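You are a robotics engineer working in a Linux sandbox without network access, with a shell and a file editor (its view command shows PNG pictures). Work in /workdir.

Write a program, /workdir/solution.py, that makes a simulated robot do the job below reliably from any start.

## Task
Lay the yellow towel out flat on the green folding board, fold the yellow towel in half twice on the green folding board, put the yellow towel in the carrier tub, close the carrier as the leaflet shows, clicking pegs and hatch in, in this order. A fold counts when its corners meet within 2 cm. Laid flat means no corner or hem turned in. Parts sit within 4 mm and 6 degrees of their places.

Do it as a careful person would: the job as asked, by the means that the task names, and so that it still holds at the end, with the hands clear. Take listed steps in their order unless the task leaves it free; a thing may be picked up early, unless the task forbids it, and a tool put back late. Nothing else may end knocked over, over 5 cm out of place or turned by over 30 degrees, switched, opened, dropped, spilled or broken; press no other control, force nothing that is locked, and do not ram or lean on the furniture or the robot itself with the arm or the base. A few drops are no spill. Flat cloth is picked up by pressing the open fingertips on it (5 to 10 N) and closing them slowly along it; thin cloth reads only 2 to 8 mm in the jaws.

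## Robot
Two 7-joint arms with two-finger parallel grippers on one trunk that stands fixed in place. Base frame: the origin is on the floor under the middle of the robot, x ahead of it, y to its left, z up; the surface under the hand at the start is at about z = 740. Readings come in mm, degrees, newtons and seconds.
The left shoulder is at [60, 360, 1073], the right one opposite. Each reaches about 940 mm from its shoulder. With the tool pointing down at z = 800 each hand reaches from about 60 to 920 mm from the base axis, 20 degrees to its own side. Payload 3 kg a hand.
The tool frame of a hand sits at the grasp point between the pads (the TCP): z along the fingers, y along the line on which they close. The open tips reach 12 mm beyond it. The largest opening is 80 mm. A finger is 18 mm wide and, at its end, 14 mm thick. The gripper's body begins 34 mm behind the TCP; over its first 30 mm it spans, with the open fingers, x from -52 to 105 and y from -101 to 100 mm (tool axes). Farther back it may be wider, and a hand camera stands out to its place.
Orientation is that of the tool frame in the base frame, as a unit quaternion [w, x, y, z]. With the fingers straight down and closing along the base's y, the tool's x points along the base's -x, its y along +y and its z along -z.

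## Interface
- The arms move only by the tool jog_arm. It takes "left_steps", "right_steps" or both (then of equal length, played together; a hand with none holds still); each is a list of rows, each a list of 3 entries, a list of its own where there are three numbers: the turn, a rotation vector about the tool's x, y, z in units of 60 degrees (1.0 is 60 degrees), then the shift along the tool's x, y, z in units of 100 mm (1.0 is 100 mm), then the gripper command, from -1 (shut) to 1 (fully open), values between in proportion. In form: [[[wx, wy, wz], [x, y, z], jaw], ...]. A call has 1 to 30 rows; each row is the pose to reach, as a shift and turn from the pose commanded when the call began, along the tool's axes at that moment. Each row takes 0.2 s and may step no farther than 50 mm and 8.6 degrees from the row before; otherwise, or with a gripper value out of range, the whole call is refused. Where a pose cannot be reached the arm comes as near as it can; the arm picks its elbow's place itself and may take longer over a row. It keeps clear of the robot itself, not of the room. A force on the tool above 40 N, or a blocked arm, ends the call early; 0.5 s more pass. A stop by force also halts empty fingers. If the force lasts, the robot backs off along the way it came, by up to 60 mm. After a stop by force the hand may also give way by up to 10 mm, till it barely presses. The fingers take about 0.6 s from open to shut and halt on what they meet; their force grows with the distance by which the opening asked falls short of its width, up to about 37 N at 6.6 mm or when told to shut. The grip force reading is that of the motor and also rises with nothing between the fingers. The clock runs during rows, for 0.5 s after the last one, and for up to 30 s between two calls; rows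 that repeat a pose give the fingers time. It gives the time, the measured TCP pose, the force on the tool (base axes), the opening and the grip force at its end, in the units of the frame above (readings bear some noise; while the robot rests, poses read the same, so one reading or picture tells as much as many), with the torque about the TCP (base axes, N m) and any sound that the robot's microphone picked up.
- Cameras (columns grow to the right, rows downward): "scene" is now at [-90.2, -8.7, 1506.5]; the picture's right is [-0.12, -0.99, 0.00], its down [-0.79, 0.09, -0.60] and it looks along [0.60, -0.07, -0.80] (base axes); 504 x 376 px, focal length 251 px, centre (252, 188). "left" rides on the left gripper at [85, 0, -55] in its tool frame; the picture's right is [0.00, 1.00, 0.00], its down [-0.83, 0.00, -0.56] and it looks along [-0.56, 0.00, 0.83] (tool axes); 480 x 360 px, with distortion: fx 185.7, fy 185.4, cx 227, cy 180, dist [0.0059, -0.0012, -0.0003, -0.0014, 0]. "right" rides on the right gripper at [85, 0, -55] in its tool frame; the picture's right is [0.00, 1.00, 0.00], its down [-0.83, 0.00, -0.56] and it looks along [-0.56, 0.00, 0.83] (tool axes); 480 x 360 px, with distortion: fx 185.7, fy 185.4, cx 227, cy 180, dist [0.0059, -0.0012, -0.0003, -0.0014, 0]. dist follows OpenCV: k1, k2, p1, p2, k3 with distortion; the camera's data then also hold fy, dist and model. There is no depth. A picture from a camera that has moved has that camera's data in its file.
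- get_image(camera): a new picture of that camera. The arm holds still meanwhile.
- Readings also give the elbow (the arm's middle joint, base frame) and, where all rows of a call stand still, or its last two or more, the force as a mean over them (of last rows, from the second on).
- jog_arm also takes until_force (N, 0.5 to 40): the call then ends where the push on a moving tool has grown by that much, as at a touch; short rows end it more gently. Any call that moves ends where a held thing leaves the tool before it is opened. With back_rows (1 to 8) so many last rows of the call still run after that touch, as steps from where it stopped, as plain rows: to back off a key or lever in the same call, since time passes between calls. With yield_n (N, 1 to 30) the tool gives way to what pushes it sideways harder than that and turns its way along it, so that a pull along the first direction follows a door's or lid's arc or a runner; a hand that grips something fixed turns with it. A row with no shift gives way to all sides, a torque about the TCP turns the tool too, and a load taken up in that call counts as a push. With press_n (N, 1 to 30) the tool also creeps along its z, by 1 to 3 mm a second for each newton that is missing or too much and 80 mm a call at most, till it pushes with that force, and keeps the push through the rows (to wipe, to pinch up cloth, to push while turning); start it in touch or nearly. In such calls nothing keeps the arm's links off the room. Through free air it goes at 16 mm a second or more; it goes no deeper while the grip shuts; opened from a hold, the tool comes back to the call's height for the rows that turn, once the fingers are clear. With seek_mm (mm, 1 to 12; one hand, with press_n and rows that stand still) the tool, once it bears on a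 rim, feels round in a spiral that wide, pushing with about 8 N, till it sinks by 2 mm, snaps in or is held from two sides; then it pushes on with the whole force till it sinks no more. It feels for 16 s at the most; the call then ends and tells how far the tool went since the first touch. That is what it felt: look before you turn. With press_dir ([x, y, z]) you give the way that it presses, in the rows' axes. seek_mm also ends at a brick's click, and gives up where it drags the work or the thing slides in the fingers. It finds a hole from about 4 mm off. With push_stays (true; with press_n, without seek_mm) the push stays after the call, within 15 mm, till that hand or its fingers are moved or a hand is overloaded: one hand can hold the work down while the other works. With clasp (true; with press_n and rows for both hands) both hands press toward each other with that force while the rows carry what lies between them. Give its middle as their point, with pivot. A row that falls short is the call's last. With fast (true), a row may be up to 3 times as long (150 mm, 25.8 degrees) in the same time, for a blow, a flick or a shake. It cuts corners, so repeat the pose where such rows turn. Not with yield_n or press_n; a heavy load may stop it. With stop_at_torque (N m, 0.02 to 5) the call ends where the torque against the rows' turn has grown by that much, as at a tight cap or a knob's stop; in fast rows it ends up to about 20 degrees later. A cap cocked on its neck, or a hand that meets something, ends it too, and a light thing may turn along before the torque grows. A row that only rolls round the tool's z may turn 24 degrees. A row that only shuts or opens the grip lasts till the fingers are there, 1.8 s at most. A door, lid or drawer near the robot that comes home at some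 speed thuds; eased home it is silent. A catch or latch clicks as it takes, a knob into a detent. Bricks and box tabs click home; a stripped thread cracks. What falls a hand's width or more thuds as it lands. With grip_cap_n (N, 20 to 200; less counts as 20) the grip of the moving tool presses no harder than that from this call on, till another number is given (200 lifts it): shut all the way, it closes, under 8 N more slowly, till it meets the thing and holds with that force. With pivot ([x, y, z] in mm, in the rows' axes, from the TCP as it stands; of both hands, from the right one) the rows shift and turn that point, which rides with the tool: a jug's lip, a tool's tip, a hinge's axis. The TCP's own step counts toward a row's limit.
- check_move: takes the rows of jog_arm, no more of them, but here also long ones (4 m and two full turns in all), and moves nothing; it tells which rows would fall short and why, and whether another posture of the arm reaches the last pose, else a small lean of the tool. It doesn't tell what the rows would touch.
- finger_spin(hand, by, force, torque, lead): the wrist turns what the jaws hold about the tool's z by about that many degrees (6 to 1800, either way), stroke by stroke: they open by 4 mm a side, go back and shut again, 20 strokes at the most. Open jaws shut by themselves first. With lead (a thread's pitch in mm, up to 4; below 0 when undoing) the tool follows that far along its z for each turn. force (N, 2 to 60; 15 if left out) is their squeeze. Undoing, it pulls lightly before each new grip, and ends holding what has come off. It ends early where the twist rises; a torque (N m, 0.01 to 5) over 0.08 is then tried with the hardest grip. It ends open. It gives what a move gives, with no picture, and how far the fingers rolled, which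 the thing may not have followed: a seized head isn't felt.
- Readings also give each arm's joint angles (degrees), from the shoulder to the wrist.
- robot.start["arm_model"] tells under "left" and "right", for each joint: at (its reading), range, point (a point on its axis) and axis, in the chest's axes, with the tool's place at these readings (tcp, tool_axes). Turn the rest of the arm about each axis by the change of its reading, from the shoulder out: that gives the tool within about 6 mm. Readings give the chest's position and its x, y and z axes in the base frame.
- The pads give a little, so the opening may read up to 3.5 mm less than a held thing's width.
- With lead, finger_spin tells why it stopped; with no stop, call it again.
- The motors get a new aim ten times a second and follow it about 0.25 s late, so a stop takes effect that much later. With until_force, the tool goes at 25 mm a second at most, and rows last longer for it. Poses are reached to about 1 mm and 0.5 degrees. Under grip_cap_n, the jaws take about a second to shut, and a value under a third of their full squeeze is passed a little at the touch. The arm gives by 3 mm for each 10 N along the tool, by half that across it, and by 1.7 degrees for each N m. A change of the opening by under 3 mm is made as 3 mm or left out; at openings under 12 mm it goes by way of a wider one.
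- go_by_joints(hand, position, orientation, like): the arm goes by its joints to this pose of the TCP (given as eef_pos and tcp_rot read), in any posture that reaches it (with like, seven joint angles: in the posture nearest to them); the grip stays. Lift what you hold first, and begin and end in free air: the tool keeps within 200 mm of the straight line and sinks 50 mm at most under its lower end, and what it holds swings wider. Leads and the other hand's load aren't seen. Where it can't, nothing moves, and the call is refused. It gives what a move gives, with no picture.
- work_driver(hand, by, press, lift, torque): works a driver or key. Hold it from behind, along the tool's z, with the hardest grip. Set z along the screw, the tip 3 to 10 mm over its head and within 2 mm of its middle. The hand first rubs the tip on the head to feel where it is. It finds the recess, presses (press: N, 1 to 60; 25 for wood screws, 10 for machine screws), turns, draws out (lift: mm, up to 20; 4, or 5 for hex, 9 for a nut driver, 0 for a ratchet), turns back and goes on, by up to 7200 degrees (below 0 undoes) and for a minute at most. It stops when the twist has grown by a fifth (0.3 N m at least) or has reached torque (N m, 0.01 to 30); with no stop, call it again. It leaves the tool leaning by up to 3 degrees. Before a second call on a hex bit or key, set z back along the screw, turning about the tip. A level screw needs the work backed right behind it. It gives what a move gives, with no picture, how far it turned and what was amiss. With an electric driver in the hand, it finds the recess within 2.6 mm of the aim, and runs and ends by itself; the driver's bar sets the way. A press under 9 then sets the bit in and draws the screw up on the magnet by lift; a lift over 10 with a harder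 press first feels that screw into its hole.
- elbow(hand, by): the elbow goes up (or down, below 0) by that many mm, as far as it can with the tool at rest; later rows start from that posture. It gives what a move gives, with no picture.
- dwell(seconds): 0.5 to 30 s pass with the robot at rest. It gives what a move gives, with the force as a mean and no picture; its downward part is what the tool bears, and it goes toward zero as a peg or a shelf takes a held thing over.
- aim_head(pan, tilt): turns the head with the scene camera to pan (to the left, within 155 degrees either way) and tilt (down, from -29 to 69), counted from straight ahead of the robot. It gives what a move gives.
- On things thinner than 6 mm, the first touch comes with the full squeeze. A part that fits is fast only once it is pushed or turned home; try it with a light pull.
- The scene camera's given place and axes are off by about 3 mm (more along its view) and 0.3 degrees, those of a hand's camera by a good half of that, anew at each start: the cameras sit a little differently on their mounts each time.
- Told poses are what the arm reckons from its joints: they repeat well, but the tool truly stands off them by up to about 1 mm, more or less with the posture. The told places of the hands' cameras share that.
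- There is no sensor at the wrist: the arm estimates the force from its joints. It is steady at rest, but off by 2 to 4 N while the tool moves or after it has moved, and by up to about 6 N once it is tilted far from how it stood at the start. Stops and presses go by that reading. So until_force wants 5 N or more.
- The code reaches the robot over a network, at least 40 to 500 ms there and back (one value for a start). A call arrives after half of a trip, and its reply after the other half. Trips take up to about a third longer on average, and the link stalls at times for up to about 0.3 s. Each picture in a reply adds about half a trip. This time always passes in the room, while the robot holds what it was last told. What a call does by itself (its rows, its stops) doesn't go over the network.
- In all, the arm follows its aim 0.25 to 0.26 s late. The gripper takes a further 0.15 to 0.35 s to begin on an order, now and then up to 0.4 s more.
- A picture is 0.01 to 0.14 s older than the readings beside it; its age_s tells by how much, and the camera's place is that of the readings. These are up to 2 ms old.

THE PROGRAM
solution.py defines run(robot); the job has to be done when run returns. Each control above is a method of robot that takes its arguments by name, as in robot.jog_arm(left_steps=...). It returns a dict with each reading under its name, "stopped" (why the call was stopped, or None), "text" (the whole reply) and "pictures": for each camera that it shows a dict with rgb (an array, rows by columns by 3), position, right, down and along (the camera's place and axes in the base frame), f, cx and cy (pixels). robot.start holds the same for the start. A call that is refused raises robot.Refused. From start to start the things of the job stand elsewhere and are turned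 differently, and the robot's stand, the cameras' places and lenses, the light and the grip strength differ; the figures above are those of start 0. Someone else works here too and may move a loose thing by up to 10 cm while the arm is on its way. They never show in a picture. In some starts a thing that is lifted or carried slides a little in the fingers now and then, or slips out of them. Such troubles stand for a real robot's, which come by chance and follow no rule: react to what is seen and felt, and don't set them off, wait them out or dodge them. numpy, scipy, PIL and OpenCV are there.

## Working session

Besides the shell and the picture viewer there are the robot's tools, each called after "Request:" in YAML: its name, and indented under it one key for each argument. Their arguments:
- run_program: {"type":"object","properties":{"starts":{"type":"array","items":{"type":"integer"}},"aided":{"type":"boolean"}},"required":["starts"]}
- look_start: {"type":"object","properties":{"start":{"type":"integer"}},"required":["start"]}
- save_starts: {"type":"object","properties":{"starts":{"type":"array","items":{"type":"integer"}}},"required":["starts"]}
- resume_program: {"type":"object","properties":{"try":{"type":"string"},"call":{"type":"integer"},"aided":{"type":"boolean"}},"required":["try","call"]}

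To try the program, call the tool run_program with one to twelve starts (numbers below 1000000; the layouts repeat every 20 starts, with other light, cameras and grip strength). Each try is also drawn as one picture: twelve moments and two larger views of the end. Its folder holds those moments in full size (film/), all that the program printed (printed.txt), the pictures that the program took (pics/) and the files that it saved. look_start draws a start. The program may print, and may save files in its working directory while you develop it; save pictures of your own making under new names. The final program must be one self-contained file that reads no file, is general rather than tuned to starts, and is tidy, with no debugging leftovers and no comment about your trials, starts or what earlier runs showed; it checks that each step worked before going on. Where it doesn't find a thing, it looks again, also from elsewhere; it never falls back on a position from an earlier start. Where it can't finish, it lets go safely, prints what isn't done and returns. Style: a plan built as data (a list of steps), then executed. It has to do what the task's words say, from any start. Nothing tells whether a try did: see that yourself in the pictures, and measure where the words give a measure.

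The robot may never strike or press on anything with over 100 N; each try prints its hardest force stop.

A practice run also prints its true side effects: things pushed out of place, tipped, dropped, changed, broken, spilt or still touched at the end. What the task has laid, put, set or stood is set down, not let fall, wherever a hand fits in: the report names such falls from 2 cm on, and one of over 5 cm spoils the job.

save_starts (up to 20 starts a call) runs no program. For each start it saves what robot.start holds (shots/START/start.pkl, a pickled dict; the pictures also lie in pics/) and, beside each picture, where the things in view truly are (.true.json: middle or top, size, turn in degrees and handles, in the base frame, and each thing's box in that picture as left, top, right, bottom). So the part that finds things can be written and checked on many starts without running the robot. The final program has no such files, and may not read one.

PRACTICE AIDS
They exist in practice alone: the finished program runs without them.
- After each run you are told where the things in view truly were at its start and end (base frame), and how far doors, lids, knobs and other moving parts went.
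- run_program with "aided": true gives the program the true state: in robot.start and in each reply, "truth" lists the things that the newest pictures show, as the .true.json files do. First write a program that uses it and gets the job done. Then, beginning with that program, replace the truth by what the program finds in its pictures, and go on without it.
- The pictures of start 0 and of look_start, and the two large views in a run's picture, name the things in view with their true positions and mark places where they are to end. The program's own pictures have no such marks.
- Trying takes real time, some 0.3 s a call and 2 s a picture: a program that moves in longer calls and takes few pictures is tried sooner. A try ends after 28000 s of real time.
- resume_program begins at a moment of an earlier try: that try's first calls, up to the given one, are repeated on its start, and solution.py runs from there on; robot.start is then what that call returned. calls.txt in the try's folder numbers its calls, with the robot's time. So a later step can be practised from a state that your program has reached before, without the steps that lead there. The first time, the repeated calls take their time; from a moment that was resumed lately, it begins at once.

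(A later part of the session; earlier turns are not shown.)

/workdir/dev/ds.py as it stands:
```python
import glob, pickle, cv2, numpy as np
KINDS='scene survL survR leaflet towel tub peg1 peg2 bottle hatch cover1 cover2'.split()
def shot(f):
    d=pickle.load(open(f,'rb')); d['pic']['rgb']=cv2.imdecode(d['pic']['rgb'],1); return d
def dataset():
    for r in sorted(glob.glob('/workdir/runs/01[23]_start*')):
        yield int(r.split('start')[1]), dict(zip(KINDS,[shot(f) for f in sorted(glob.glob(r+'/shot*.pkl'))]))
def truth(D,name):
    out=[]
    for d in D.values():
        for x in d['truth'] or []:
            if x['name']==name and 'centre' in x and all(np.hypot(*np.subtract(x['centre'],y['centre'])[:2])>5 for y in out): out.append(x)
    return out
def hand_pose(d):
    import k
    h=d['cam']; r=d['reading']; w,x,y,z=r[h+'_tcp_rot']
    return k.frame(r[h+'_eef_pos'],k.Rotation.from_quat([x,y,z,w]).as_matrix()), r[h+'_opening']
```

```bash
cd /workdir/dev; cat p7_parts.py p8_plan.py; cat devtail.py d6.py d8.py
```

```text
# ---------------------------------------------------------------- handling the rigid parts

Grip = collections.namedtuple('Grip', 'pose width opening fits price')
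Reach = collections.namedtuple('Reach', 'cost pose angles')
Move = collections.namedtuple('Move', 'cost hand grip take put origin goal')
NOWHERE = Reach(np.inf, None, None)

# Each part's place: the thing it goes into, its pose there, and how deep it sinks in.
HOMES = {
    'cover': ('tub', frame([0, 0, SEAT]), 9.0),
    'peg near': ('cover', frame([-146, 0, 17]), 18.0),
    'peg far': ('cover', frame([146, 0, 17]), 18.0),
    'hatch': ('cover', frame([-80, 0, PLATE + 11]), 8.5),
    'bottle': ('cover', frame([85, 0, PLATE + 32]), 11.0),
}
CLICKING = ('peg', 'hatch')


def grips(kind):
    """The ways to hold a part, as the tool in the part's frame; those for tight spots have a price."""
    if kind == 'cover':
        return [Grip(frame([0, 0, 102], tool(yaw, lean)), 14, 40, True, 0)
                for yaw in (-90, 90) for lean in (0, -15, 15, -30, 30)]
    leans = {'peg': (6, 12, 20, 60, 75, 90, 105, 120, 135), 'hatch': (0, 15, 30),
             'bottle': (0, 20, 40, 55, 65, 75, 90, 105, 120)}[kind]
    width, ways = 2 * RADII[kind], []
    for lean in sorted({sign * lean for lean in leans for sign in (-1, 1)}):
        cosine, sine = abs(np.cos(np.radians(lean))), abs(np.sin(np.radians(lean)))
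        end_on = abs(lean) <= 30
        along = 15 if kind == 'bottle' else (TIP * cosine + 9 * sine - 5.5) * end_on
        rise = max(TIP * sine + 9 * cosine + 1.5 - RADII[kind], 0) * (kind != 'hatch')
        shifts = (0, -15, -34) if kind == 'bottle' and abs(lean) > 50 else (0,)
        for shift, more in itertools.product(shifts, (0,) if end_on else (0, 3, 6.5)):
            if rise + more < 7:
                pose = frame([-np.sign(lean) * (rise + more), 0, along + shift], tool(0, lean))
                ways += [Grip(pose, width, width + slack, kind != 'peg' or end_on, more / 6 - shift / 100 + price)
                         for slack, price in ((20, 0), (9, 0.5))]
    for side in (-90, 90):
        if kind == 'bottle':
            ways.append(Grip(frame([17, 0, -5.5], turn(X, side) @ tool(0, -90)), 75, OPEN, False, 3))
        if kind == 'peg':
            for skew, middle, width, price in ((0, -9, 35, 0.3), (20, -8, 35, 1), (-20, -8, 35, 1), (70, 0, 23, 1), (-70, 0, 23, 1)):
                ways += [Grip(frame([rise, 0, middle], turn(X, side + skew) @ tool(0, -90)), width, width + slack, False,
                              price + more) for rise in (3.5, 6) for slack, more in ((18, 0), (9, 0.5))]
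    return ways


def outline_balls(kind):
    """A thing as points all over its boxes."""
    return np.vstack([lattice(*(np.linspace(a, b, int((b - a) / 40) + 2) for a, b in zip(low, high)), [0])
                      for low, high in SHAPES[kind]])


def hover(pose):
    """Where the hand waits and looks before it takes something."""
    return shifted(pose, 65 * Z) if pose[2, 2] < -0.85 else shifted(backed(pose, 42), 28 * Z)


class Parts:
    """Taking, re-gripping and fitting the cover, the pegs, the hatch and the bottle."""

    def __init__(self, hands, eyes):
        self.hands, self.eyes, self.things = hands, eyes, hands.things
        self.held = None
        self.fitted = {}

    def home(self, name):
        base, pose, _ = HOMES[name]
        return self.things[base] @ pose

    def rests(self, name):
        """Free places where a part can be set down to be gripped anew."""
        kind, board, cover = kind_of(name), self.things['board'], self.things['cover']
        if kind == 'cover':
            places = [board @ level(0, y, 16, yaw) for y in (40, -20) for yaw in range(0, 360, 45)]
        elif kind == 'hatch':
            places = [board @ frame([x, y, 16 + 19.5]) for x, y in ((0, 40), (0, -60))]
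        else:
            places = [board @ lying(0, 20, 16 + RADII[kind], yaw) for yaw in range(0, 360, 30)]
        if kind == 'peg':
            places += [cover @ lying(x, side * 79, PLATE + 10, -90 * side) for x in (-37.5, 37.5, 100) for side in (-1, 1)]
        return self.vacant(name, places, ('board', 'cover'))

    def vacant(self, name, places, floors):
        room = clearance(posed(outline_balls(kind_of(name)), places), self.hands.obstacles([name, *floors])[1:])
        return [place for place, free in zip(places, room) if free > 15]

    def reaches(self, name, places, ways):
        """The best way to each grip at each place, by hand, place and grip."""
        hands, best = self.hands, collections.defaultdict(lambda: NOWHERE)
        groups = collections.defaultdict(list)
        spins = np.array([level(0, 0, 0, spin) for spin in ([0] if name == 'cover' else range(0, 360, 9))])
        for (where, place), (how, grip) in itertools.product(enumerate(places), enumerate(ways)):
            poses = place @ spins[::1 if abs(place[2, 2]) < 0.7 else 2] @ grip.pose
            usable = (np.abs(poses[:, 2, 1]) < (0.32 if where == 0 else 0.17)) & (poses[:, 2, 2] < 0.02)
            groups[grip.opening] += [(where, how, pose) for pose in poses[usable]]
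        for opening, group in filter(lambda item: item[1], groups.items()):
            free = clearance(posed(hand_balls(opening, 2), [pose for _, _, pose in group]), hands.obstacles([name]))
            group = [entry for entry, room in zip(group, free) if room > 0.5]
            for hand in HANDS if group else ():
                courses = np.array([[hover(pose), pose] for _, _, pose in group])
                costs, angles = hands.rate(hand, courses, opening, [name])
                costs += 0.3 * (1 + courses[:, 1, 2, 2]) + 2 * np.abs(courses[:, 1, 2, 1])
                for (where, how, pose), cost, posture in zip(group, costs, angles):
                    if cost < best[hand, where, how].cost:
                        best[hand, where, how] = Reach(cost, pose, posture)
        return best

    def moves(self, name, places):
        """A function that gives the best move of a part between two of the places, by their numbers."""
        ways = grips(kind_of(name))
        takes = self.reaches(name, places[:1], ways)
        costs = [min(takes[hand, 0, how].cost for hand in HANDS) + grip.price for how, grip in enumerate(ways)]
        ways = [grip for how, grip in enumerate(ways) if not grip.price or how in np.argsort(costs)[:8]]
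        best = self.reaches(name, places, ways)

        def move(start, end, home=False):
            options = [Move(best[hand, start, how].cost + best[hand, end, how].cost + grip.price, hand, grip,
                            best[hand, start, how], best[hand, end, how], places[start], None if home else places[end])
                       for hand in HANDS for how, grip in enumerate(ways) if grip.fits or not home]
            return min(options, key=lambda option: option.cost)
        return move

    def plan(self, name):
        """The next move of a part: straight home if one grip serves both ends, else to a rest on the way."""
        places = [self.things[name], self.home(name), *self.rests(name)]
        move = self.moves(name, places)
        direct = move(0, 1, True)
        chains = [(direct.cost, direct)]
        chains += [(move(0, rest).cost + move(rest, 1, True).cost + 1.5, move(0, rest)) for rest in range(2, len(places))]
        cost, first = min(chains, key=lambda chain: chain[0])
        log('PLAN', name, 'direct', direct.cost, 'best', cost, first.hand, first.goal[:3, 3] if first.goal is not None else 'home', *([] if not np.isfinite(cost) else ['take z', (first.take.pose[:3, 2] * 10).round().astype(int), first.take.cost, 'put z', (first.put.pose[:3, 2] * 10).round().astype(int), first.put.cost, 'w', first.grip.width, first.grip.opening]))
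        if not np.isfinite(cost):
            raise Trouble(f'there is no way to take the {name} to its place')
        return first

    def put_aside(self, name, away):
        """Lift a thing and set it down a little farther that way."""
        places = self.vacant(name, [shifted(self.things[name], far * away + aside * np.cross(Z, away))
                                    for far, aside in lattice((45, 70), (0, -30, 30))], ())
        move = self.moves(name, [self.things[name], *places])
        best = min((move(0, end + 1) for end in range(len(places))), key=lambda option: option.cost, default=NOWHERE)
        if not np.isfinite(best.cost):
            raise Trouble(f'there is no room to put the {name} aside')
        self.take(name, best)
        self.set_down(best.put, best.goal)

    def check_hold(self):
        name, move = self.held
        if not move.grip.width - 5 < self.hands.opening(move.hand) < move.grip.width + 3:
            raise Trouble(f'the {name} is not in the jaws as it should be')

    def take(self, name, move):
        """Look at a part once more from above it, then grip and lift it."""
        hands, hand, before = self.hands, move.hand, self.things[name]
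        hands.travel(hand, hover(move.take.pose), move.take.angles, OPEN)
        picture = self.eyes.take(hand)
        if not self.eyes.find(picture, name):
            raise Trouble(f'the {name} is no longer where it was')
        goal = self.things[name] @ np.linalg.inv(before) @ move.take.pose
        sight = unit(before[:3, 3] - picture.position)
        if sight[2] > -0.4:
            across = unit(np.cross(sight, Z))
            goal = shifted(move.take.pose, across * (across @ (self.things[name] - before)[:3, 3]))
        log('CORR', name, goal[:3, 3] - move.take.pose[:3, 3], angle_between(goal, move.take.pose), LASTSCORE[0] * 100)
        if span(goal[:3, 3], move.take.pose[:3, 3]) > 14 or angle_between(goal, move.take.pose) > 14:
            raise Trouble(f'the {name} has moved')
        hands.move(hand, hover(goal), hold=2, opening=move.grip.opening)
        hands.move(hand, blend(hover(goal), goal, 0.6), step=15, until_force=12)
        hands.move(hand, goal, step=5, until_force=10)
        hands.jaws([hand], 0)
        self.held = name, move._replace(take=move.take._replace(pose=goal), origin=self.things[name])
        self.check_hold()
        hands.load[hand] = posed(outline_balls(kind_of(name)), [np.linalg.inv(move.grip.pose)])[0]
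        del self.things[name]
        hands.move(hand, shifted(goal, 12 * Z), shifted(goal, 45 * Z), step=8)
        self.check_hold()

    def carry_to(self, reach, height):
        """Bring what is held to that height above a tool pose."""
        hand, above = self.held[1].hand, shifted(reach.pose, height * Z)
        self.hands.travel(hand, above, self.hands.arms[hand].refine(above[None], reach.angles[None])[0][0])

    def let_go(self):
        hands, (_, move) = self.hands, self.held
        pose = hands.pose(move.hand)
        hands.jaws([move.hand], min(hands.opening(move.hand) + 5, OPEN), move.grip.opening)
        self.held, hands.load[move.hand] = None, NO_LOAD
        hands.through({move.hand: [blend(pose, hover(pose), 0.4), hover(pose)]}, step=12)

    def set_down(self, reach, place):
        name, move = self.held
        self.carry_to(reach, 40)
        if self.hands.opening(move.hand) > 3:
            self.hands.through({move.hand: [shifted(reach.pose, -0.5 * Z)]}, step=3, until_force=7)
            self.things[name] = place
        self.let_go()

    def put_back(self):
        """Set what is still held down where it was taken; if the grip failed or lost it, just open."""
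        if self.held:
            move = self.held[1]
            if len(self.hands.load[move.hand]) and self.hands.opening(move.hand) > 3:
                self.hands.through({move.hand: [shifted(self.hands.pose(move.hand), 40 * Z)]}, step=8)
                self.set_down(move.take, move.origin)
            else:
                self.let_go()

    def push(self, hand, goal, force, rows=8, **options):
        """Press straight down; tells how far the hand then still is above a pose."""
        down = (-Z @ self.hands.pose(hand)[:3, :3]).tolist()
        self.hands.jaws([hand], *[0] * rows, press_n=force, press_dir=down, **options)
        log('PUSH', force, options, (self.hands.pose(hand) - goal)[:3, 3])
        return (self.hands.pose(hand) - goal)[2, 3]

    def sink(self, reach):
        """Lower what is held into its place, feeling for the way if it lands on the rim; tells if it is surely home."""
        hands, (name, move) = self.hands, self.held
        depth, clicks = HOMES[name][2], kind_of(name) in CLICKING
        self.carry_to(reach, depth + 22 + 17 * (name == 'bottle'))
        self.check_hold()
        self.eyes.take(move.hand)
        hands.heard = ''
        hands.through({move.hand: [shifted(reach.pose, -7 * Z)]}, step=2, until_force=7)
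        lack = (hands.pose(move.hand) - reach.pose)[2, 3]
        log('LACK', (hands.pose(move.hand) - reach.pose)[:3, 3], hands.force(move.hand), np.array(hands.reading[move.hand + '_wrist_torque']) * 100)
        if depth - 3.5 < lack < depth + 25:
            lack = self.push(move.hand, reach.pose, 12, 2, seek_mm=7)
        if not -5.5 < lack < depth - 3.5 and 'snap' not in hands.heard:
            raise Trouble(f'the {name} does not go in')
        for force in (10, 14, 18):
            if clicks and not ('snap' in hands.heard and lack < 2):
                lack = self.push(move.hand, reach.pose, force)
        self.things[name], self.fitted[name] = self.home(name), (move.hand, reach)
        self.let_go()
        return 'snap' in hands.heard and lack < 2

    def press_home(self, name):
        """Push on a part's top with the shut fingertips; tells how far it then stands proud."""
        hands, (hand, reach) = self.hands, self.fitted[name]
        pose = backed(frame(carry(self.home(name), PROFILES[kind_of(name)][-1][0] * Z), reach.pose[:3, :3]), TIP)
        pose = shifted(pose, 9 * abs(pose[2, 0]) * Z)
        if span(hands.pose(hand)[:3, 3], pose[:3, 3]) > 30:
            hands.travel(hand, hover(reach.pose), reach.angles)
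        hands.move(hand, shifted(pose, 30 * Z), opening=0, hold=4)
        hands.through({hand: [shifted(pose, -2 * Z)]}, step=3, until_force=7)
        for force in (14, 22, 30):
            lack = self.push(hand, pose, force)
            if lack < 1.5 and (force > 20 or 'snap' in hands.heard):
                break
        hands.through({hand: [shifted(pose, 45 * Z)]}, step=12)
        return lack

    def check_place(self, name):
        """See that a part lies where it belongs; if it seems not to, the thing that takes it may have shifted."""
        pose = self.eyes.look(name)
        for again in (False, True):
            if again:
                self.eyes.look(HOMES[name][0])
            home = self.home(name)
            log('CHECK', name, (pose - home)[:3, 3], LASTSCORE[0] * 100, self.hands.heard)
            turned = angle_between(pose, home) if name == 'cover' else np.degrees(np.arccos(pose[2, 2].clip(-1, 1)))
            if np.linalg.norm((pose - home)[:3, 3]) < 4 and turned < 6:
                return
        raise Trouble(f'the {name} is not in its place')

    def insert(self, name):
        """Bring a part into its place, by way of rests where it has to be gripped anew; tells if it is surely home."""
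        for _ in range(4):
            self.eyes.look(name)
            move = self.plan(name)
            if move.goal is None:
                self.eyes.look(HOMES[name][0], [move.hand])
                move = self.plan(name)
            self.take(name, move)
            if move.goal is None:
                return self.sink(move.put)
            self.set_down(move.put, move.goal)
        raise Trouble(f'the {name} never came to lie so that it could be fitted')

    def place(self, name):
        self.insert(name)
        self.check_place(name)

    def click_in(self, name):
        """A part that has clicked is never pulled out again, only pressed; so are the others if one came loose."""
        if name in self.fitted or not self.insert(name):
            lack = self.press_home(name)
            if lack > (3.5 if 'snap' in self.hands.heard else 1.2):
                if 'snap' not in self.hands.heard:
                    del self.fitted[name]
                raise Trouble(f'the {name} does not click in')
        if 'pop' in self.hands.heard:
            for other in self.fitted:
                if kind_of(other) in CLICKING and self.press_home(other) > 3.5:
                    raise Trouble(f'the {other} has come loose')


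# ---------------------------------------------------------------- the job

# back: how many steps earlier the work is taken up again after trouble.
Step = collections.namedtuple('Step', 'words worker action arguments back', defaults=((), 0))

PLAN = [
    Step('find the things', 'eyes', 'take_stock'),
    Step('lay the towel out flat on the board', 'towel', 'lay_flat'),
    Step('fold the towel in half', 'towel', 'fold_once', back=1),
    Step('bring the corners of the first fold together', 'towel', 'even_up', back=2),
    Step('make room for the second fold', 'job', 'make_room'),
    Step('fold the towel in half again', 'towel', 'fold_twice', back=2),
    Step('bring the corners of the second fold together', 'towel', 'match_corners'),
    Step('put the towel in the tub', 'towel', 'stow'),
    Step('see that the towel lies in the tub', 'towel', 'check_stowed', back=1),
    Step('set the cover on the tub', 'parts', 'place', ('cover',)),
    Step('click the near peg in', 'parts', 'click_in', ('peg near',)),
    Step('click the far peg in', 'parts', 'click_in', ('peg far',)),
    Step('click the hatch in', 'parts', 'click_in', ('hatch',)),
    Step('stand the bottle in the cover', 'parts', 'place', ('bottle',)),
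    Step('take the hands away', 'job', 'retire'),
]
TRIES = 4


class Job:
    """Works through a plan, trying a step again after trouble."""

    def __init__(self, robot):
        self.hands = Hands(robot)
        self.eyes = Eyes(robot, self.hands)
        self.towel, self.parts, self.job = Towel(self.hands, self.eyes), Parts(self.hands, self.eyes), self
        self.setbacks = (Trouble, robot.Refused, ValueError, IndexError, KeyError, cv2.error)

    def make_room(self):
        for _ in range(3):
            self.eyes.look('cover')
            movable = [name for name in self.towel.in_the_way() if name in HOMES]
            if not movable:
                return
            self.eyes.look(movable[0])
            self.parts.put_aside(movable[0], -self.towel.shape.left)

    def retire(self):
        for hand in HANDS:
            self.hands.park(hand)

    def attempt(self, action, *arguments):
        """Run an action; tells what went wrong, if anything did."""
        try:
            action(*arguments)
        except self.setbacks as setback:
            log('TROUBLE', repr(setback), '' if isinstance(setback, Trouble) else traceback.format_exc()[-600:])
            return str(setback) or repr(setback)
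        return None

    def recover(self):
        """Set down what is held, and leave the hands open and off the things."""
        for action in (self.parts.put_back, self.towel.release, self.hands.lift_off):
            self.attempt(action)

    def execute(self, plan):
        """Gives the steps that are not done."""
        failures, number = collections.Counter(), 0
        while number < len(plan):
            step = plan[number]
            log('==', step.words, self.hands.robot.n)
            trouble = self.attempt(getattr(getattr(self, step.worker), step.action), *step.arguments)
            if trouble is None:
                number += 1
                continue
            print(f'Could not {step.words}: {trouble}.')
            self.recover()
            failures[number] += 1
            if failures[number] == TRIES:
                self.attempt(self.retire)
                break
            number -= step.back
        return plan[number:]


def run(robot):
    left = Job(robot).execute(PLAN)
    print('Not done: ' + '; '.join(step.words for step in left) + '.' if left else 'The job is done.')


# ================================================================ development only
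import pickle, time, traceback, builtins
def log(*a):
    with open('log.txt', 'a') as f:
        f.write(' '.join(np.array2string(x, precision=1, suppress_small=True, max_line_width=300, separator=',').replace(' ', '').replace('\n', '') if isinstance(x, np.ndarray) else f'{x:.1f}' if isinstance(x, float) else str(x) for x in a) + '\n')
class Spy:
    def __init__(s, robot):
        s.r, s.start, s.Refused, s.n, s.last, s.truth = robot, robot.start, robot.Refused, 0, robot.start, robot.start.get('truth')
    def __getattr__(s, name):
        def call(**kw):
            s.n += 1
            try:
                r = getattr(s.r, name)(**kw)
            except s.Refused as e:
                log(f'#{s.n}', name, 'REFUSED', str(e)[:200]); raise
            if name == 'get_image':
                if 'truth' in r: s.truth = r['truth']
                p = dict(r['pictures'][kw['camera']]); p['rgb'] = cv2.imencode('.png', p['rgb'])[1]
                pickle.dump(dict(cam=kw['camera'], pic=p, truth=r.get('truth'), reading={k: v for k, v in s.last.items() if k not in ('pictures', 'truth', 'text')}), open(f'shot{s.n:03d}.pkl', 'wb'))
                log(f'#{s.n} picture', kw['camera'])
            elif 'time' in r:
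                s.last = r
                hs = [kw['hand']] if 'hand' in kw else [h for h in HANDS if h + '_steps' in kw]
                extra = {k: v for k, v in kw.items() if k not in ('left_steps', 'right_steps', 'hand', 'position', 'orientation', 'like')}
                for h in hs:
                    log(f'#{s.n} t{r["time"]:.0f}', name[:3], h[0], np.array(r[h + '_eef_pos']), 'F', np.array(r[h + '_contact_force']).round().astype(int), 'op', r[h + '_opening'], 'g', round(r[h + '_gripper_force']), 'J', np.round(r[h + '_joint angles']).astype(int), ('like %s' % np.round(kw['like']).astype(int).tolist()) if 'like' in kw and np.abs(np.array(kw['like']) - r[h + '_joint angles']).max() > 8 else '', extra or '')
                for l in r['text'].split('\n'):
                    if not l.startswith(('left_', 'right_', 'chest', 'head', 'time', 'left joints', 'right joints', 'truth', 'stops so far')): log('    |', l[:260])
            return r
        return call
    def true(s, name):
        t = [x for x in s.truth or [] if x['name'] == name]
        t = [x for x in t if 'centre' in x] or [dict(x, centre=x['top']) for x in t]
        return t or [x for x in s.start.get('truth') or [] if x['name'] == name and 'centre' in x]
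    def towel(s):
        t = [x for x in s.truth or [] if x['name'] == 'yellow towel' and 'own_corners' in x]
        if t:
            C = np.array(t[0]['own_corners']); d = lambda i, j: round(float(np.linalg.norm((C[i] - C[j])[:2])), 1)
            g = max(d(i, j) for i in range(4) for j in range(4)); I = lambda v: v.round().astype(int)
            if g < 80: log('   TRUE4 BL', I(C[1]), 'TL', I(C[2] - C[1]), 'TR', I(C[3] - C[1]), 'BR', I(C[0] - C[1]), 'GAP', g)
            elif d(1, 2) < 80: log('   TRUE2 B', I(C[[1, 0], :2]), 'T-B', I((C[[2, 3]] - C[[1, 0]])[:, :2]))
            else: log('   TRUE1', I(C[[2, 3, 0, 1], :2]))
MODEL = {'left': {'at': [4.62, 5.75, 3.71, 122.81, -0.43, 51.37, 8.68], 'range': [[-164.0, 164.0], [-99.0, 99.0], [-164.0, 164.0], [6.0, 174.0], [-164.0, 164.0], [-33.0, 179.0], [-209.0, 119.0]], 'point': [[60.0, 360.0, 0.0], [60.0, 360.0, 0.0], [91.6, 357.4, 314.4], [172.8, 345.5, 306.2], [520.6, 293.5, 131.4], [520.6, 293.5, 131.4], [607.8, 280.3, 24.5]], 'axis': [[0.0, 0.0, -1.0], [0.0806, 0.9967, 0.0], [-0.0999, 0.0081, -0.995], [0.1447, 0.9895, -0.0065], [-0.7732, 0.1172, 0.6232], [0.1494, 0.9888, -0.0006], [-0.0013, 0.0008, 1.0]], 'slides': [False, False, False, False, False, False, False], 'tcp': [607.9, 280.2, -75.5], 'tool_axes': [[-1.0, -0.0015, -0.0013], [-0.0015, 1.0, -0.0008], [0.0013, -0.0008, -1.0]]}, 'right': {'at': [15.6, 4.52, 5.15, 116.25, -0.47, 59.26, 20.98], 'range': [[-164.0, 164.0], [-99.0, 99.0], [-164.0, 164.0], [6.0, 174.0], [-164.0, 164.0], [-33.0, 179.0], [-209.0, 119.0]], 'point': [[60.0, -360.0, 0.0], [60.0, -360.0, 0.0], [84.0, -353.3, 315.0], [160.9, -324.1, 308.6], [508.6, -191.5, 183.1], [508.6, -191.5, 183.1], [590.8, -160.0, 76.1]], 'axis': [[0.0, 0.0, 1.0], [-0.2689, 0.9632, 0.0], [0.0758, 0.0212, 0.9969], [-0.3541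, 0.9352, 0.0071], [0.8025, 0.3077, -0.5113], [-0.358, 0.9337, 0.0], [-0.0001, -0.0001, -1.0]], 'slides': [False, False, False, False, False, False, False], 'tcp': [590.8, -160.0, -23.9], 'tool_axes': [[-1.0, 0.0, 0.0001], [0.0, 1.0, -0.0001], [-0.0001, -0.0001, -1.0]]}}
def resumed(robot):
    """Hands etc. for a resumed try; things from the truth."""
    robot = Spy(robot)
    r = robot.dwell(seconds=0.5); robot.start = dict(r, arm_model=MODEL)
    H = Hands(robot); E = Eyes(robot, H)
    for h in HANDS: H.grip[h] = min(80, max(0, round(H.opening(h))))
    return robot, H, E, Towel(H, E), Parts(H, E)
NAMES = {'cover': 'carrier cover', 'tub': 'carrier tub', 'peg': 'cover peg', 'hatch': 'feeding hatch', 'bottle': 'drinking bottle'}
def report(robot, H, *names):
    for n in names:
        log('   TRUE', n, *[np.round(t['centre']).astype(int) for t in robot.true(NAMES[kind_of(n)])])
NAMES = {'cover': 'carrier cover', 'tub': 'carrier tub', 'peg': 'cover peg', 'hatch': 'feeding hatch', 'bottle': 'drinking bottle'}
def run(robot):
    robot = Spy(robot); job = Job(robot)
    left = job.execute(PLAN)
    if left and len(left) > 6:
        log('NOT DONE', left[0].words); left = job.execute(PLAN[-6:])
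    log('END', robot.n, robot.last['time'], [s.words for s in left])
    print(len(left), 'steps left')
VARIANTS = [(28, 6), (24, 6), (32, 6)]
def snap(self, hand, tag):
    self.eyes.robot.get_image(camera=hand); H = self.hands; P = H.pose(hand)
    t = [x for x in self.eyes.robot.truth or [] if x['name'] == 'yellow towel' and 'own_corners' in x]
    if t: log('SNAP', tag, 'z', P[2, 3], 'op', H.opening(hand), *[c.round().astype(int) for c in (np.array(t[0]['own_corners'])[[1, 2, 3, 0]] - P[:3, 3]) @ P[:3, :3] * [1, 1, -1]])
class Towel(Towel):
    def stow(self):
        import os; V = VARIANTS[int(os.getcwd().split('start')[-1].split('/')[0]) % len(VARIANTS)] if 'start' in os.getcwd() else VARIANTS[np.random.randint(len(VARIANTS))]; log('VARIANT', V, os.getcwd())
        """Take all four layers across their corners, and draw the hanging towel out on the floor of the tub."""
        hands, tub = self.hands, self.eyes.look('tub')
        shape = self.look(4)
        along = unit(shape.corners[1] - shape.corners[0])
        inward = unit(along + np.cross(Z, along))
        point = at_height(shape.corners[0] + V[0] * inward, BOARD_TOP + TIP)
        held = unit(at_height(point - shape.centre, 0))
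        hang = ((point - shape.corners) @ held).max()
        courses, choices = [], lattice((0, 180), (0, -10, 10, -20, 20), (-90, 90))
        for facing, lean, spin in choices:
            rotation = tool(heading(inward) + facing, lean)
            quarter = turn(Z, heading(tub[:, 0]) + spin - heading(np.cross(Z, along)))
            take = frame(point + TIP * rotation[:, 2] * [-1, -1, 0] + 9 * abs(rotation[2, 0]) * Z, rotation)
            end = at_height(tub[:3, 3] + quarter @ (take[:3, 3] - shape.centre), TABLE + 37)
            top = at_height(end - (hang - 10) * quarter @ held, TABLE + TIP + 12 + hang)
            courses.append([shifted(take, 50 * Z), shifted(take, 5 * Z), frame(top + 50 * Z, quarter @ rotation),
                            frame(end + 50 * Z, quarter @ rotation)])
        hand, number, angles = hands.choose(HANDS, courses, OPEN, np.abs(choices[:, 1]) / 10)
        above, take, top, end = (shifted(pose, -lift * Z) for pose, lift in zip(courses[number], (0, 5, 50, 50)))
        hands.travel(hand, above, angles, OPEN)
        self.press({hand: take}, V[1]); snap(self, hand, 'pressed')
        self.gather({hand: [(hands.pose(hand), o) for o in [*np.arange(76.5, 0, -3.5), 0, 0, 0, 0]]}, V[1]); snap(self, hand, 'shut')
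        log('STOW', held, hang, top[:3, 3], end[:3, 3], hand, take[:3, 2] * 100)
        self.check_hold([hand], 6)
        start = hands.pose(hand)
        hands.move(hand, shifted(start, -0.05 * hang * held + 0.15 * (hang + 70) * Z), step=15); snap(self, hand, 'low')
        hands.move(hand, *(shifted(start, -share * hang * held + up * (hang + 70) * Z)
                           for share, up in ((0.3, 0.45), (0.55, 0.75), (0.7, 1))), step=15)
        self.check_hold([hand], 1.5); snap(self, hand, 'high')
        hands.move(hand, shifted(top, 60 * Z), step=20, hold=3, within=15)
        change = self.eyes.shift_of('tub')
        self.eyes.robot.towel(); log('SHIFT', change[:2, 3])
        top, end = change @ top, change @ end
        hands.move(hand, shifted(top, 60 * Z), top, step=12, within=15)
        rotation, top, end = top[:3, :3], top[:3, 3], end[:3, 3]
        touched = top + 0.25 * at_height(end - top, 0) - 0.2 * hang * Z
        self.sweep({hand: ([*np.linspace(top, touched, 6)[1:],
                            *lay(touched, at_height(end - touched, 0), (touched - end)[2], 14)], rotation)})
        self.let_go([hand], (25, 35, 45, 55, 60, 60))
        self.place = self.things['tub'][:3, 3]

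def run(robot):
    robot = Spy(robot); job = Job(robot)
    left = job.execute(PLAN[:9])
    log('END', robot.n, robot.last['time'], [s.words for s in left])
```

```bash
cd /workdir/dev; cat t38.py; cat t15.py; diff /workdir/dev_bak1/p6_towel.py p6_towel.py; ls /workdir; ls /workdir/* | head -80
```

```text
import sys,glob; from k import *; from t15 import shots,tr; import vt
ims=[]
for a in sys.argv[1:]:
    r,ns=a.split(':'); S=shots(r)
    for n in ns.split(','):
        _,p,d=S[int(n[1:])] if n[0]=='i' else [s for s in S if s[0]==int(n)][0]
        b=tr(d,'green folding board'); B=level(*b['centre'][:2],740,wrap(b['yaw']+90,180)); o=Outline(p,B,(150,205),759.7)
        im=(p.rgb*p.white-4).clip(0,255).astype(np.uint8); im=cv2.resize(im,None,fx=1.6,fy=1.6,interpolation=cv2.INTER_CUBIC)
        for q in p.project(o.rim)[::3]: cv2.circle(im,tuple((q*1.6).astype(int).tolist()),1,(255,0,0),-1)
        ims.append(im[::-1,::-1].copy()); w=p.chroma@[1,-1]; print(p.white)
        ims.append(cv2.resize((np.clip((w+0.1)/0.4,0,1)*255).astype(np.uint8),None,fx=1.6,fy=1.6)[::-1,::-1].copy())
vt.save('a',ims,2)
import ds, k, numpy as np, glob, sys
from k import *
np.set_printoptions(precision=0,suppress=True,linewidth=200)
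def shots(run):
    white={};mount={h:[] for h in HANDS}; out=[]
    for f in sorted(glob.glob(glob.glob('/workdir/runs/'+run)[0]+'/shot*.pkl')):
        d=ds.shot(f); c=d['cam']; p=Picture(d['pic'],white.get(c),*(ds.hand_pose(d) if c in HANDS else ())); white[c]=p.white
        if c in HANDS:
            m=p.place_by_pads() if p.opening>79 else None
            if m is not None: mount[c].append(m)
            p.mask_hand()
            if mount[c]: p.position+=p.hand[:3,:3]@(np.median(mount[c],0)-CAMERA_AT)
        out.append((int(f[-7:-4]),p,d))
    return out
def tr(d,name,key='centre'):
    return ([x for x in d['truth'] or [] if x['name']==name and key in x] or [None])[0]
if __name__=='__main__':
  for run in ('014_start0','014_start1','014_start2'):
    S=shots(run); b=[tr(d,'green folding board') for _,_,d in S]; b=[x for x in b if x][0]; B=level(*b['centre'][:2],740,b['yaw']+90)
    for n,p,d in S[3:24]:
        t=tr(d,'yellow towel','own_corners')
        if not t: continue
        C=np.array(t['own_corners'])[[2,3,0,1]]; two=span(C[0],C[3])<60
        if span(C[0],C[1])<80: continue
        o=Outline(p,B,(150,205),756+3.7*(1+two))
        if o.hidden>0.025: continue
        f=o.flap()
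        if two: print(run,n,'lower',(o.lower_corners()-C[[3,2]])[:,:2].ravel(),'upper',(o.upper_corners()-C[[0,1]])[:,:2].ravel())
        else: print(run[4:],n,(o.corners-C)[:,:2].ravel(),(o.blunt*10).round(),f and (f[0]-C[0])[:2],len(o.points)//100,(o.ridge-o.centre)[:2])
8c8,9
< UPPER_AHEAD, UPPER_LEFT = -4.0, 11.0
---
> CREASE = 9.0
> UPPER_AHEAD, UPPER_LEFT = 5.0, 13.0
88c89
<         Gives its corner, and how far that lies ahead of and inside what shows of the layers under it.
---
>         Gives its corner, how far that lies ahead of the other half's, and how far inside what shows under it.
105,108c106,107
<         front = np.percentile(depths[near & self.yellow], 0.5)
<         ahead = edge - front if depths[strip].max() - edge < WIDE / 2 + 10 else -26.0
<         corner, = self.raised(corner[None], z)
<         return End(corner, ahead, (self.corners[end] - corner) @ out - outer)
---
>         corner, crease = self.raised(corner, z), self.raised(self.points[strip][depths[strip].argmax()], BOARD_TOP + 11)
>         return End(corner, WIDE - CREASE - 2 * (crease - corner) @ self.ahead, (self.corners[end] - corner) @ out - outer)
127c126
<         self.place = None
---
>         self.place = self.shape = self.ends = self.aim = None
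145c144
<             shape = Outline(picture, self.things[base], SHAPES[base][0][1][:2], z)
---
>             shape = self.shape = Outline(picture, self.things[base], SHAPES[base][0][1][:2], z)
264c263
<                 return shape
---
>                 return
294c293
<     def fold_once(self, shape):
---
>     def fold_once(self):
295a295
>         shape = self.shape
297,298c297,298
<         points = {LEFT: shape.along(3, 0.5) - 28 * left, RIGHT: shape.along(1, 0.5) + 28 * left}
<         points = {hand: at_height(point - ahead, BOARD_TOP + LAYER + TIP) for hand, point in points.items()}
---
>         points = {LEFT: shape.along(3, 0.5) - 28 * left - 7 * ahead, RIGHT: shape.along(1, 0.5) + 28 * left - 5 * ahead}
>         points = {hand: at_height(point, BOARD_TOP + LAYER + TIP) for hand, point in points.items()}
312d311
<         self.check_hold(HANDS, 3)
319c318,319
<         The upper layer will be the inner one of the next fold and come out too long; half of that is shared out now.
---
>         It is left a little short, so that the lowest corner stays easy to grasp. It will also be the inner layer of
>         the next fold and come out too long there, and half of that is shared out now.
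323,325c323
<             ends = [shape.end(end, WHITE_HEM, BOARD_TOP + z) for end, z in enumerate((18, 9.5))]
<             aheads = [0 if -20 < end.ahead < 2 else UPPER_AHEAD - end.ahead for end in ends]
<             across = 0 if aheads[1] else UPPER_LEFT - ends[1].inside
---
>             ends = self.ends = [shape.end(end, WHITE_HEM, BOARD_TOP + z) for end, z in enumerate((18, 9.5))]
327,328c325,330
<             if abs(across) < 4 and not any(aheads):
<                 return shape, ends
---
>             if shape.lengths()[[1, 3]].max() > 0.75 * WIDE:
>                 raise Trouble('the towel has not been folded')
>             aheads = [(UPPER_AHEAD - end.ahead) * (abs(UPPER_AHEAD - end.ahead) > 8) for end in ends]
>             across = 0 if aheads[1] else UPPER_LEFT - ends[1].inside
>             if abs(across) < 5 and not any(aheads):
>                 return
334c336
<     def right_edge(self, shape, ends):
---
>     def right_edge(self):
336,337c338,339
<         corner = ends[1].corner - ends[1].inside * shape.left - UPPER_AHEAD * shape.ahead
<         return corner + 55 * unit(at_height(shape.corners[2] - corner, 0))
---
>         corner = self.ends[1].corner - self.ends[1].inside * self.shape.left
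>         return corner + 56 * unit(at_height(self.shape.corners[2] - corner, 0))
339,342c341,346
<     def end_room(self, shape, ends):
<         """How clear the hand stays of the other things when it takes the right end."""
<         rows = self.end_poses(self.right_edge(shape, ends), shape.left, tool(heading(shape.ahead)), 2, 60, 13)
<         return clearance(posed(hand_balls(40), [pose for pose, _ in rows]), self.hands.obstacles(['board'])[1:]).min()
---
>     def in_the_way(self):
>         """The things that the hand would meet when it takes the right end."""
>         rows = self.end_poses(self.right_edge(), self.shape.left, tool(heading(self.shape.ahead)), 2, 60, 13)
>         balls = posed(hand_balls(40), [pose for pose, _ in rows])
>         return [name for name, pose in self.things.items() if name != 'board'
>                 and clearance(balls, [box(pose, *corners) for corners in SHAPES[kind_of(name)]]).min() < 8]
344c348
<     def fold_twice(self, shape, ends):
---
>     def fold_twice(self):
346,348c350,352
<         hands, inward = self.hands, unit(at_height(ends[0].corner - ends[1].corner, 0))
<         edge = self.right_edge(shape, ends)
<         draw = max(TUB_ROOM + SHAPES['tub'][0][1][1] + carry(np.linalg.inv(self.things['tub']), ends[0].corner)[1], 0)
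---
>         hands, (left, right), edge = self.hands, self.ends, self.right_edge()
>         inward = unit(at_height(left.corner - right.corner, 0))
>         draw = max(TUB_ROOM + SHAPES['tub'][0][1][1] + carry(np.linalg.inv(self.things['tub']), left.corner)[1], 0)
352a357
>         self.check_hold([hand], 5)
356c361
<         self.place = ends[0].corner - draw * inward
---
>         self.place = left.corner - draw * inward
358c363
<         end = shape.end(0, WHITE_HEM, BOARD_TOP + 18)
---
>         left = shape.end(0, WHITE_HEM, BOARD_TOP + 18)
360,362c365,367
<         aim = end.corner - max(end.ahead, UPPER_AHEAD) * shape.ahead - ends[1].inside * inward
<         log('AIM', draw, end.corner[:2], end.ahead, aim[:2])
<         goal = at_height(aim + 57 * np.cross(inward, Z) - 57 * inward, BOARD_TOP + 36)
---
>         self.aim = left.corner + (UPPER_AHEAD - left.ahead) / 2 * shape.ahead - 8 * inward
>         log('AIM', draw, left.corner[:2], left.ahead, self.aim[:2])
>         goal = at_height(self.aim + 54 * np.cross(inward, Z) - 50 * inward, BOARD_TOP + 36)
364d368
<         self.check_hold([hand], 5)
366c370,384
<         self.place = aim + WIDE / 4 * shape.ahead - LONG / 4 * inward
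---
>         self.place = self.aim + WIDE / 4 * shape.ahead - LONG / 4 * inward
> 
>     def match_corners(self):
>         """See that the top corner lies on the others, and slide it there if it does not."""
>         for _ in range(4):
>             shape = self.look(4)
>             if np.abs(shape.lengths() - np.tile([LONG, WIDE], 2) / 2).max() > 45:
>                 raise Trouble('the towel has not been folded twice')
>             top = shape.end(0, YELLOW_HEM, BOARD_TOP + 22)
>             miss = at_height(self.aim - top.corner, 0)
>             log('TOP', *top, 'miss', miss)
>             if np.linalg.norm(miss) < 8:
>                 return
>             self.drag({HANDS: (top.corner + 40 * shape.ahead - 36 * shape.left, 1.08 * miss, shape.ahead)}, 16, 4)
>         raise Trouble('the corners of the second fold do not meet')
368c386
<     def stow(self, shape, depth=28, leans=(0, -10, 10, -20, 20), force=5):
---
>     def stow(self):
370c388,390
<         tub, along = self.things['tub'], unit(shape.corners[1] - shape.corners[0])
---
>         hands, tub = self.hands, self.eyes.look('tub')
>         shape = self.look(4)
>         along = unit(shape.corners[1] - shape.corners[0])
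372,376c392,396
<         point = at_height(shape.corners[0] + depth * inward, BOARD_TOP + TIP)
<         held = at_height(point - shape.centre, 0)
<         hang = ((point - shape.corners) @ unit(held)).max()
<         courses, prices = [], []
<         for facing, lean, spin in itertools.product((0, 180), leans, (-90, 90)):
---
>         point = at_height(shape.corners[0] + 28 * inward, BOARD_TOP + TIP)
>         held = unit(at_height(point - shape.centre, 0))
>         hang = ((point - shape.corners) @ held).max()
>         courses, choices = [], lattice((0, 180), (0, -10, 10, -20, 20), (-90, 90))
>         for facing, lean, spin in choices:
379c399
<             take = frame(point + (TIP * rotation[:, 2] * [-1, -1, 0]) + 9 * abs(np.sin(np.radians(lean))) * Z, rotation)
---
>             take = frame(point + TIP * rotation[:, 2] * [-1, -1, 0] + 9 * abs(rotation[2, 0]) * Z, rotation)
381c401
<             top = at_height(end - (hang - 10) * unit(quarter @ held), TABLE + TIP + 12 + hang)
---
>             top = at_height(end - (hang - 10) * quarter @ held, TABLE + TIP + 12 + hang)
384,385c404
<             prices.append(abs(lean) / 10)
<         hand, number, angles = self.hands.choose(HANDS, courses, OPEN, np.array(prices))
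---
>         hand, number, angles = hands.choose(HANDS, courses, OPEN, np.abs(choices[:, 1]) / 10)
387,388c406,407
<         self.hands.travel(hand, above, angles, OPEN)
<         self.pinch({hand: take}, force)
---
>         hands.travel(hand, above, angles, OPEN)
>         self.pinch({hand: take}, 5)
390d408
<         self.eyes.take('scene'); self.eyes.robot.towel()
392,398c410,418
<         start, rise = self.hands.pose(hand), hang + 70
<         self.hands.move(hand, *(shifted(start, -share * hang * unit(held) + up * rise * Z)
<                                 for share, up in ((0.05, 0.15), (0.3, 0.45), (0.55, 0.75), (0.7, 1))), step=15)
<         self.check_hold([hand], 6)
<         self.eyes.take('scene'); self.eyes.robot.towel()
<         self.hands.move(hand, shifted(top, 60 * Z), step=20, hold=3)
<         self.hands.move(hand, top, step=12)
---
>         start = hands.pose(hand)
>         hands.move(hand, *(shifted(start, -share * hang * held + up * (hang + 70) * Z)
>                            for share, up in ((0.05, 0.15), (0.3, 0.45), (0.55, 0.75), (0.7, 1))), step=15)
>         self.check_hold([hand], 1.5)
>         hands.move(hand, shifted(top, 60 * Z), step=20, hold=3, within=15)
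>         change = self.eyes.shift_of('tub')
>         self.eyes.robot.towel(); log('SHIFT', change[:2, 3])
>         top, end = change @ top, change @ end
>         hands.move(hand, shifted(top, 60 * Z), top, step=12, within=15)
403,404d422
<         self.check_hold([hand], 6)
<         self.eyes.take('scene'); self.eyes.robot.towel()
406c424,441
<         self.place = tub[:3, 3]
---
>         self.place = self.things['tub'][:3, 3]
> 
>     def check_stowed(self):
>         shape = self.look(4, 'tub')
>         inside = np.abs(carry(np.linalg.inv(self.things['tub']), shape.points)[:, :2]) < SHAPES['tub'][0][1][:2]
>         if inside.all(1).mean() < 0.97:
>             raise Trouble('the towel does not lie in the tub')
> 
>     def release(self):
>         """Lower what cloth a hand still holds, and open it."""
>         hands = self.hands
>         shut = [hand for hand in hands.free() if hands.grip[hand] < 10]
>         holding = [hand for hand in shut if hands.opening(hand) > 1.2]
>         if holding:
>             hands.through({hand: [shifted(hands.pose(hand), min(BOARD_TOP + 36 - hands.pose(hand)[2, 3], 0) * Z)]
>                            for hand in holding}, step=6, until_force=8)
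>         if shut:
>             self.let_go(shut, (15, 30, 40, 40))
dev
dev_bak1
pics
runs
shots
solution.py
start0
v
/workdir/solution.py

/workdir/dev:
base0.py
build.sh
d1.py
d2.py
d3.py
d4.py
d5.py
d6.py
d7.py
d8.py
devtail.py
ds.py
e1.py
e2.py
e3.py
e4.py
e5.py
e6.py
e7.py
e8.py
e9.py
k.py
last.sh
lg.sh
m1.py
m2.py
m3.py
mont.py
old_p6.txt
old_stow.txt
p0_head.py
p1_geometry.py
p2_camera.py
p3_arm.py
p4_robot.py
p5_find.py
p6_towel.py
p7_parts.py
p8_plan.py
st.sh
sv.py
t1.py
t10.py
t11.py
t12.py
t13.py
t14.py
t15.py
t16.py
t17.py
t18.py
t19.py
t2.py
t20.py
t21.py
t22.py
t23.py
t24.py
t25.py
t26.py
t27.py
t28.py
t29.py
t3.py
t30.py
t31.py
t32.py
t33.py
t34.py
t35.py
t36.py
t37.py
t38.py
t4.py
t5.py
t6.py
```

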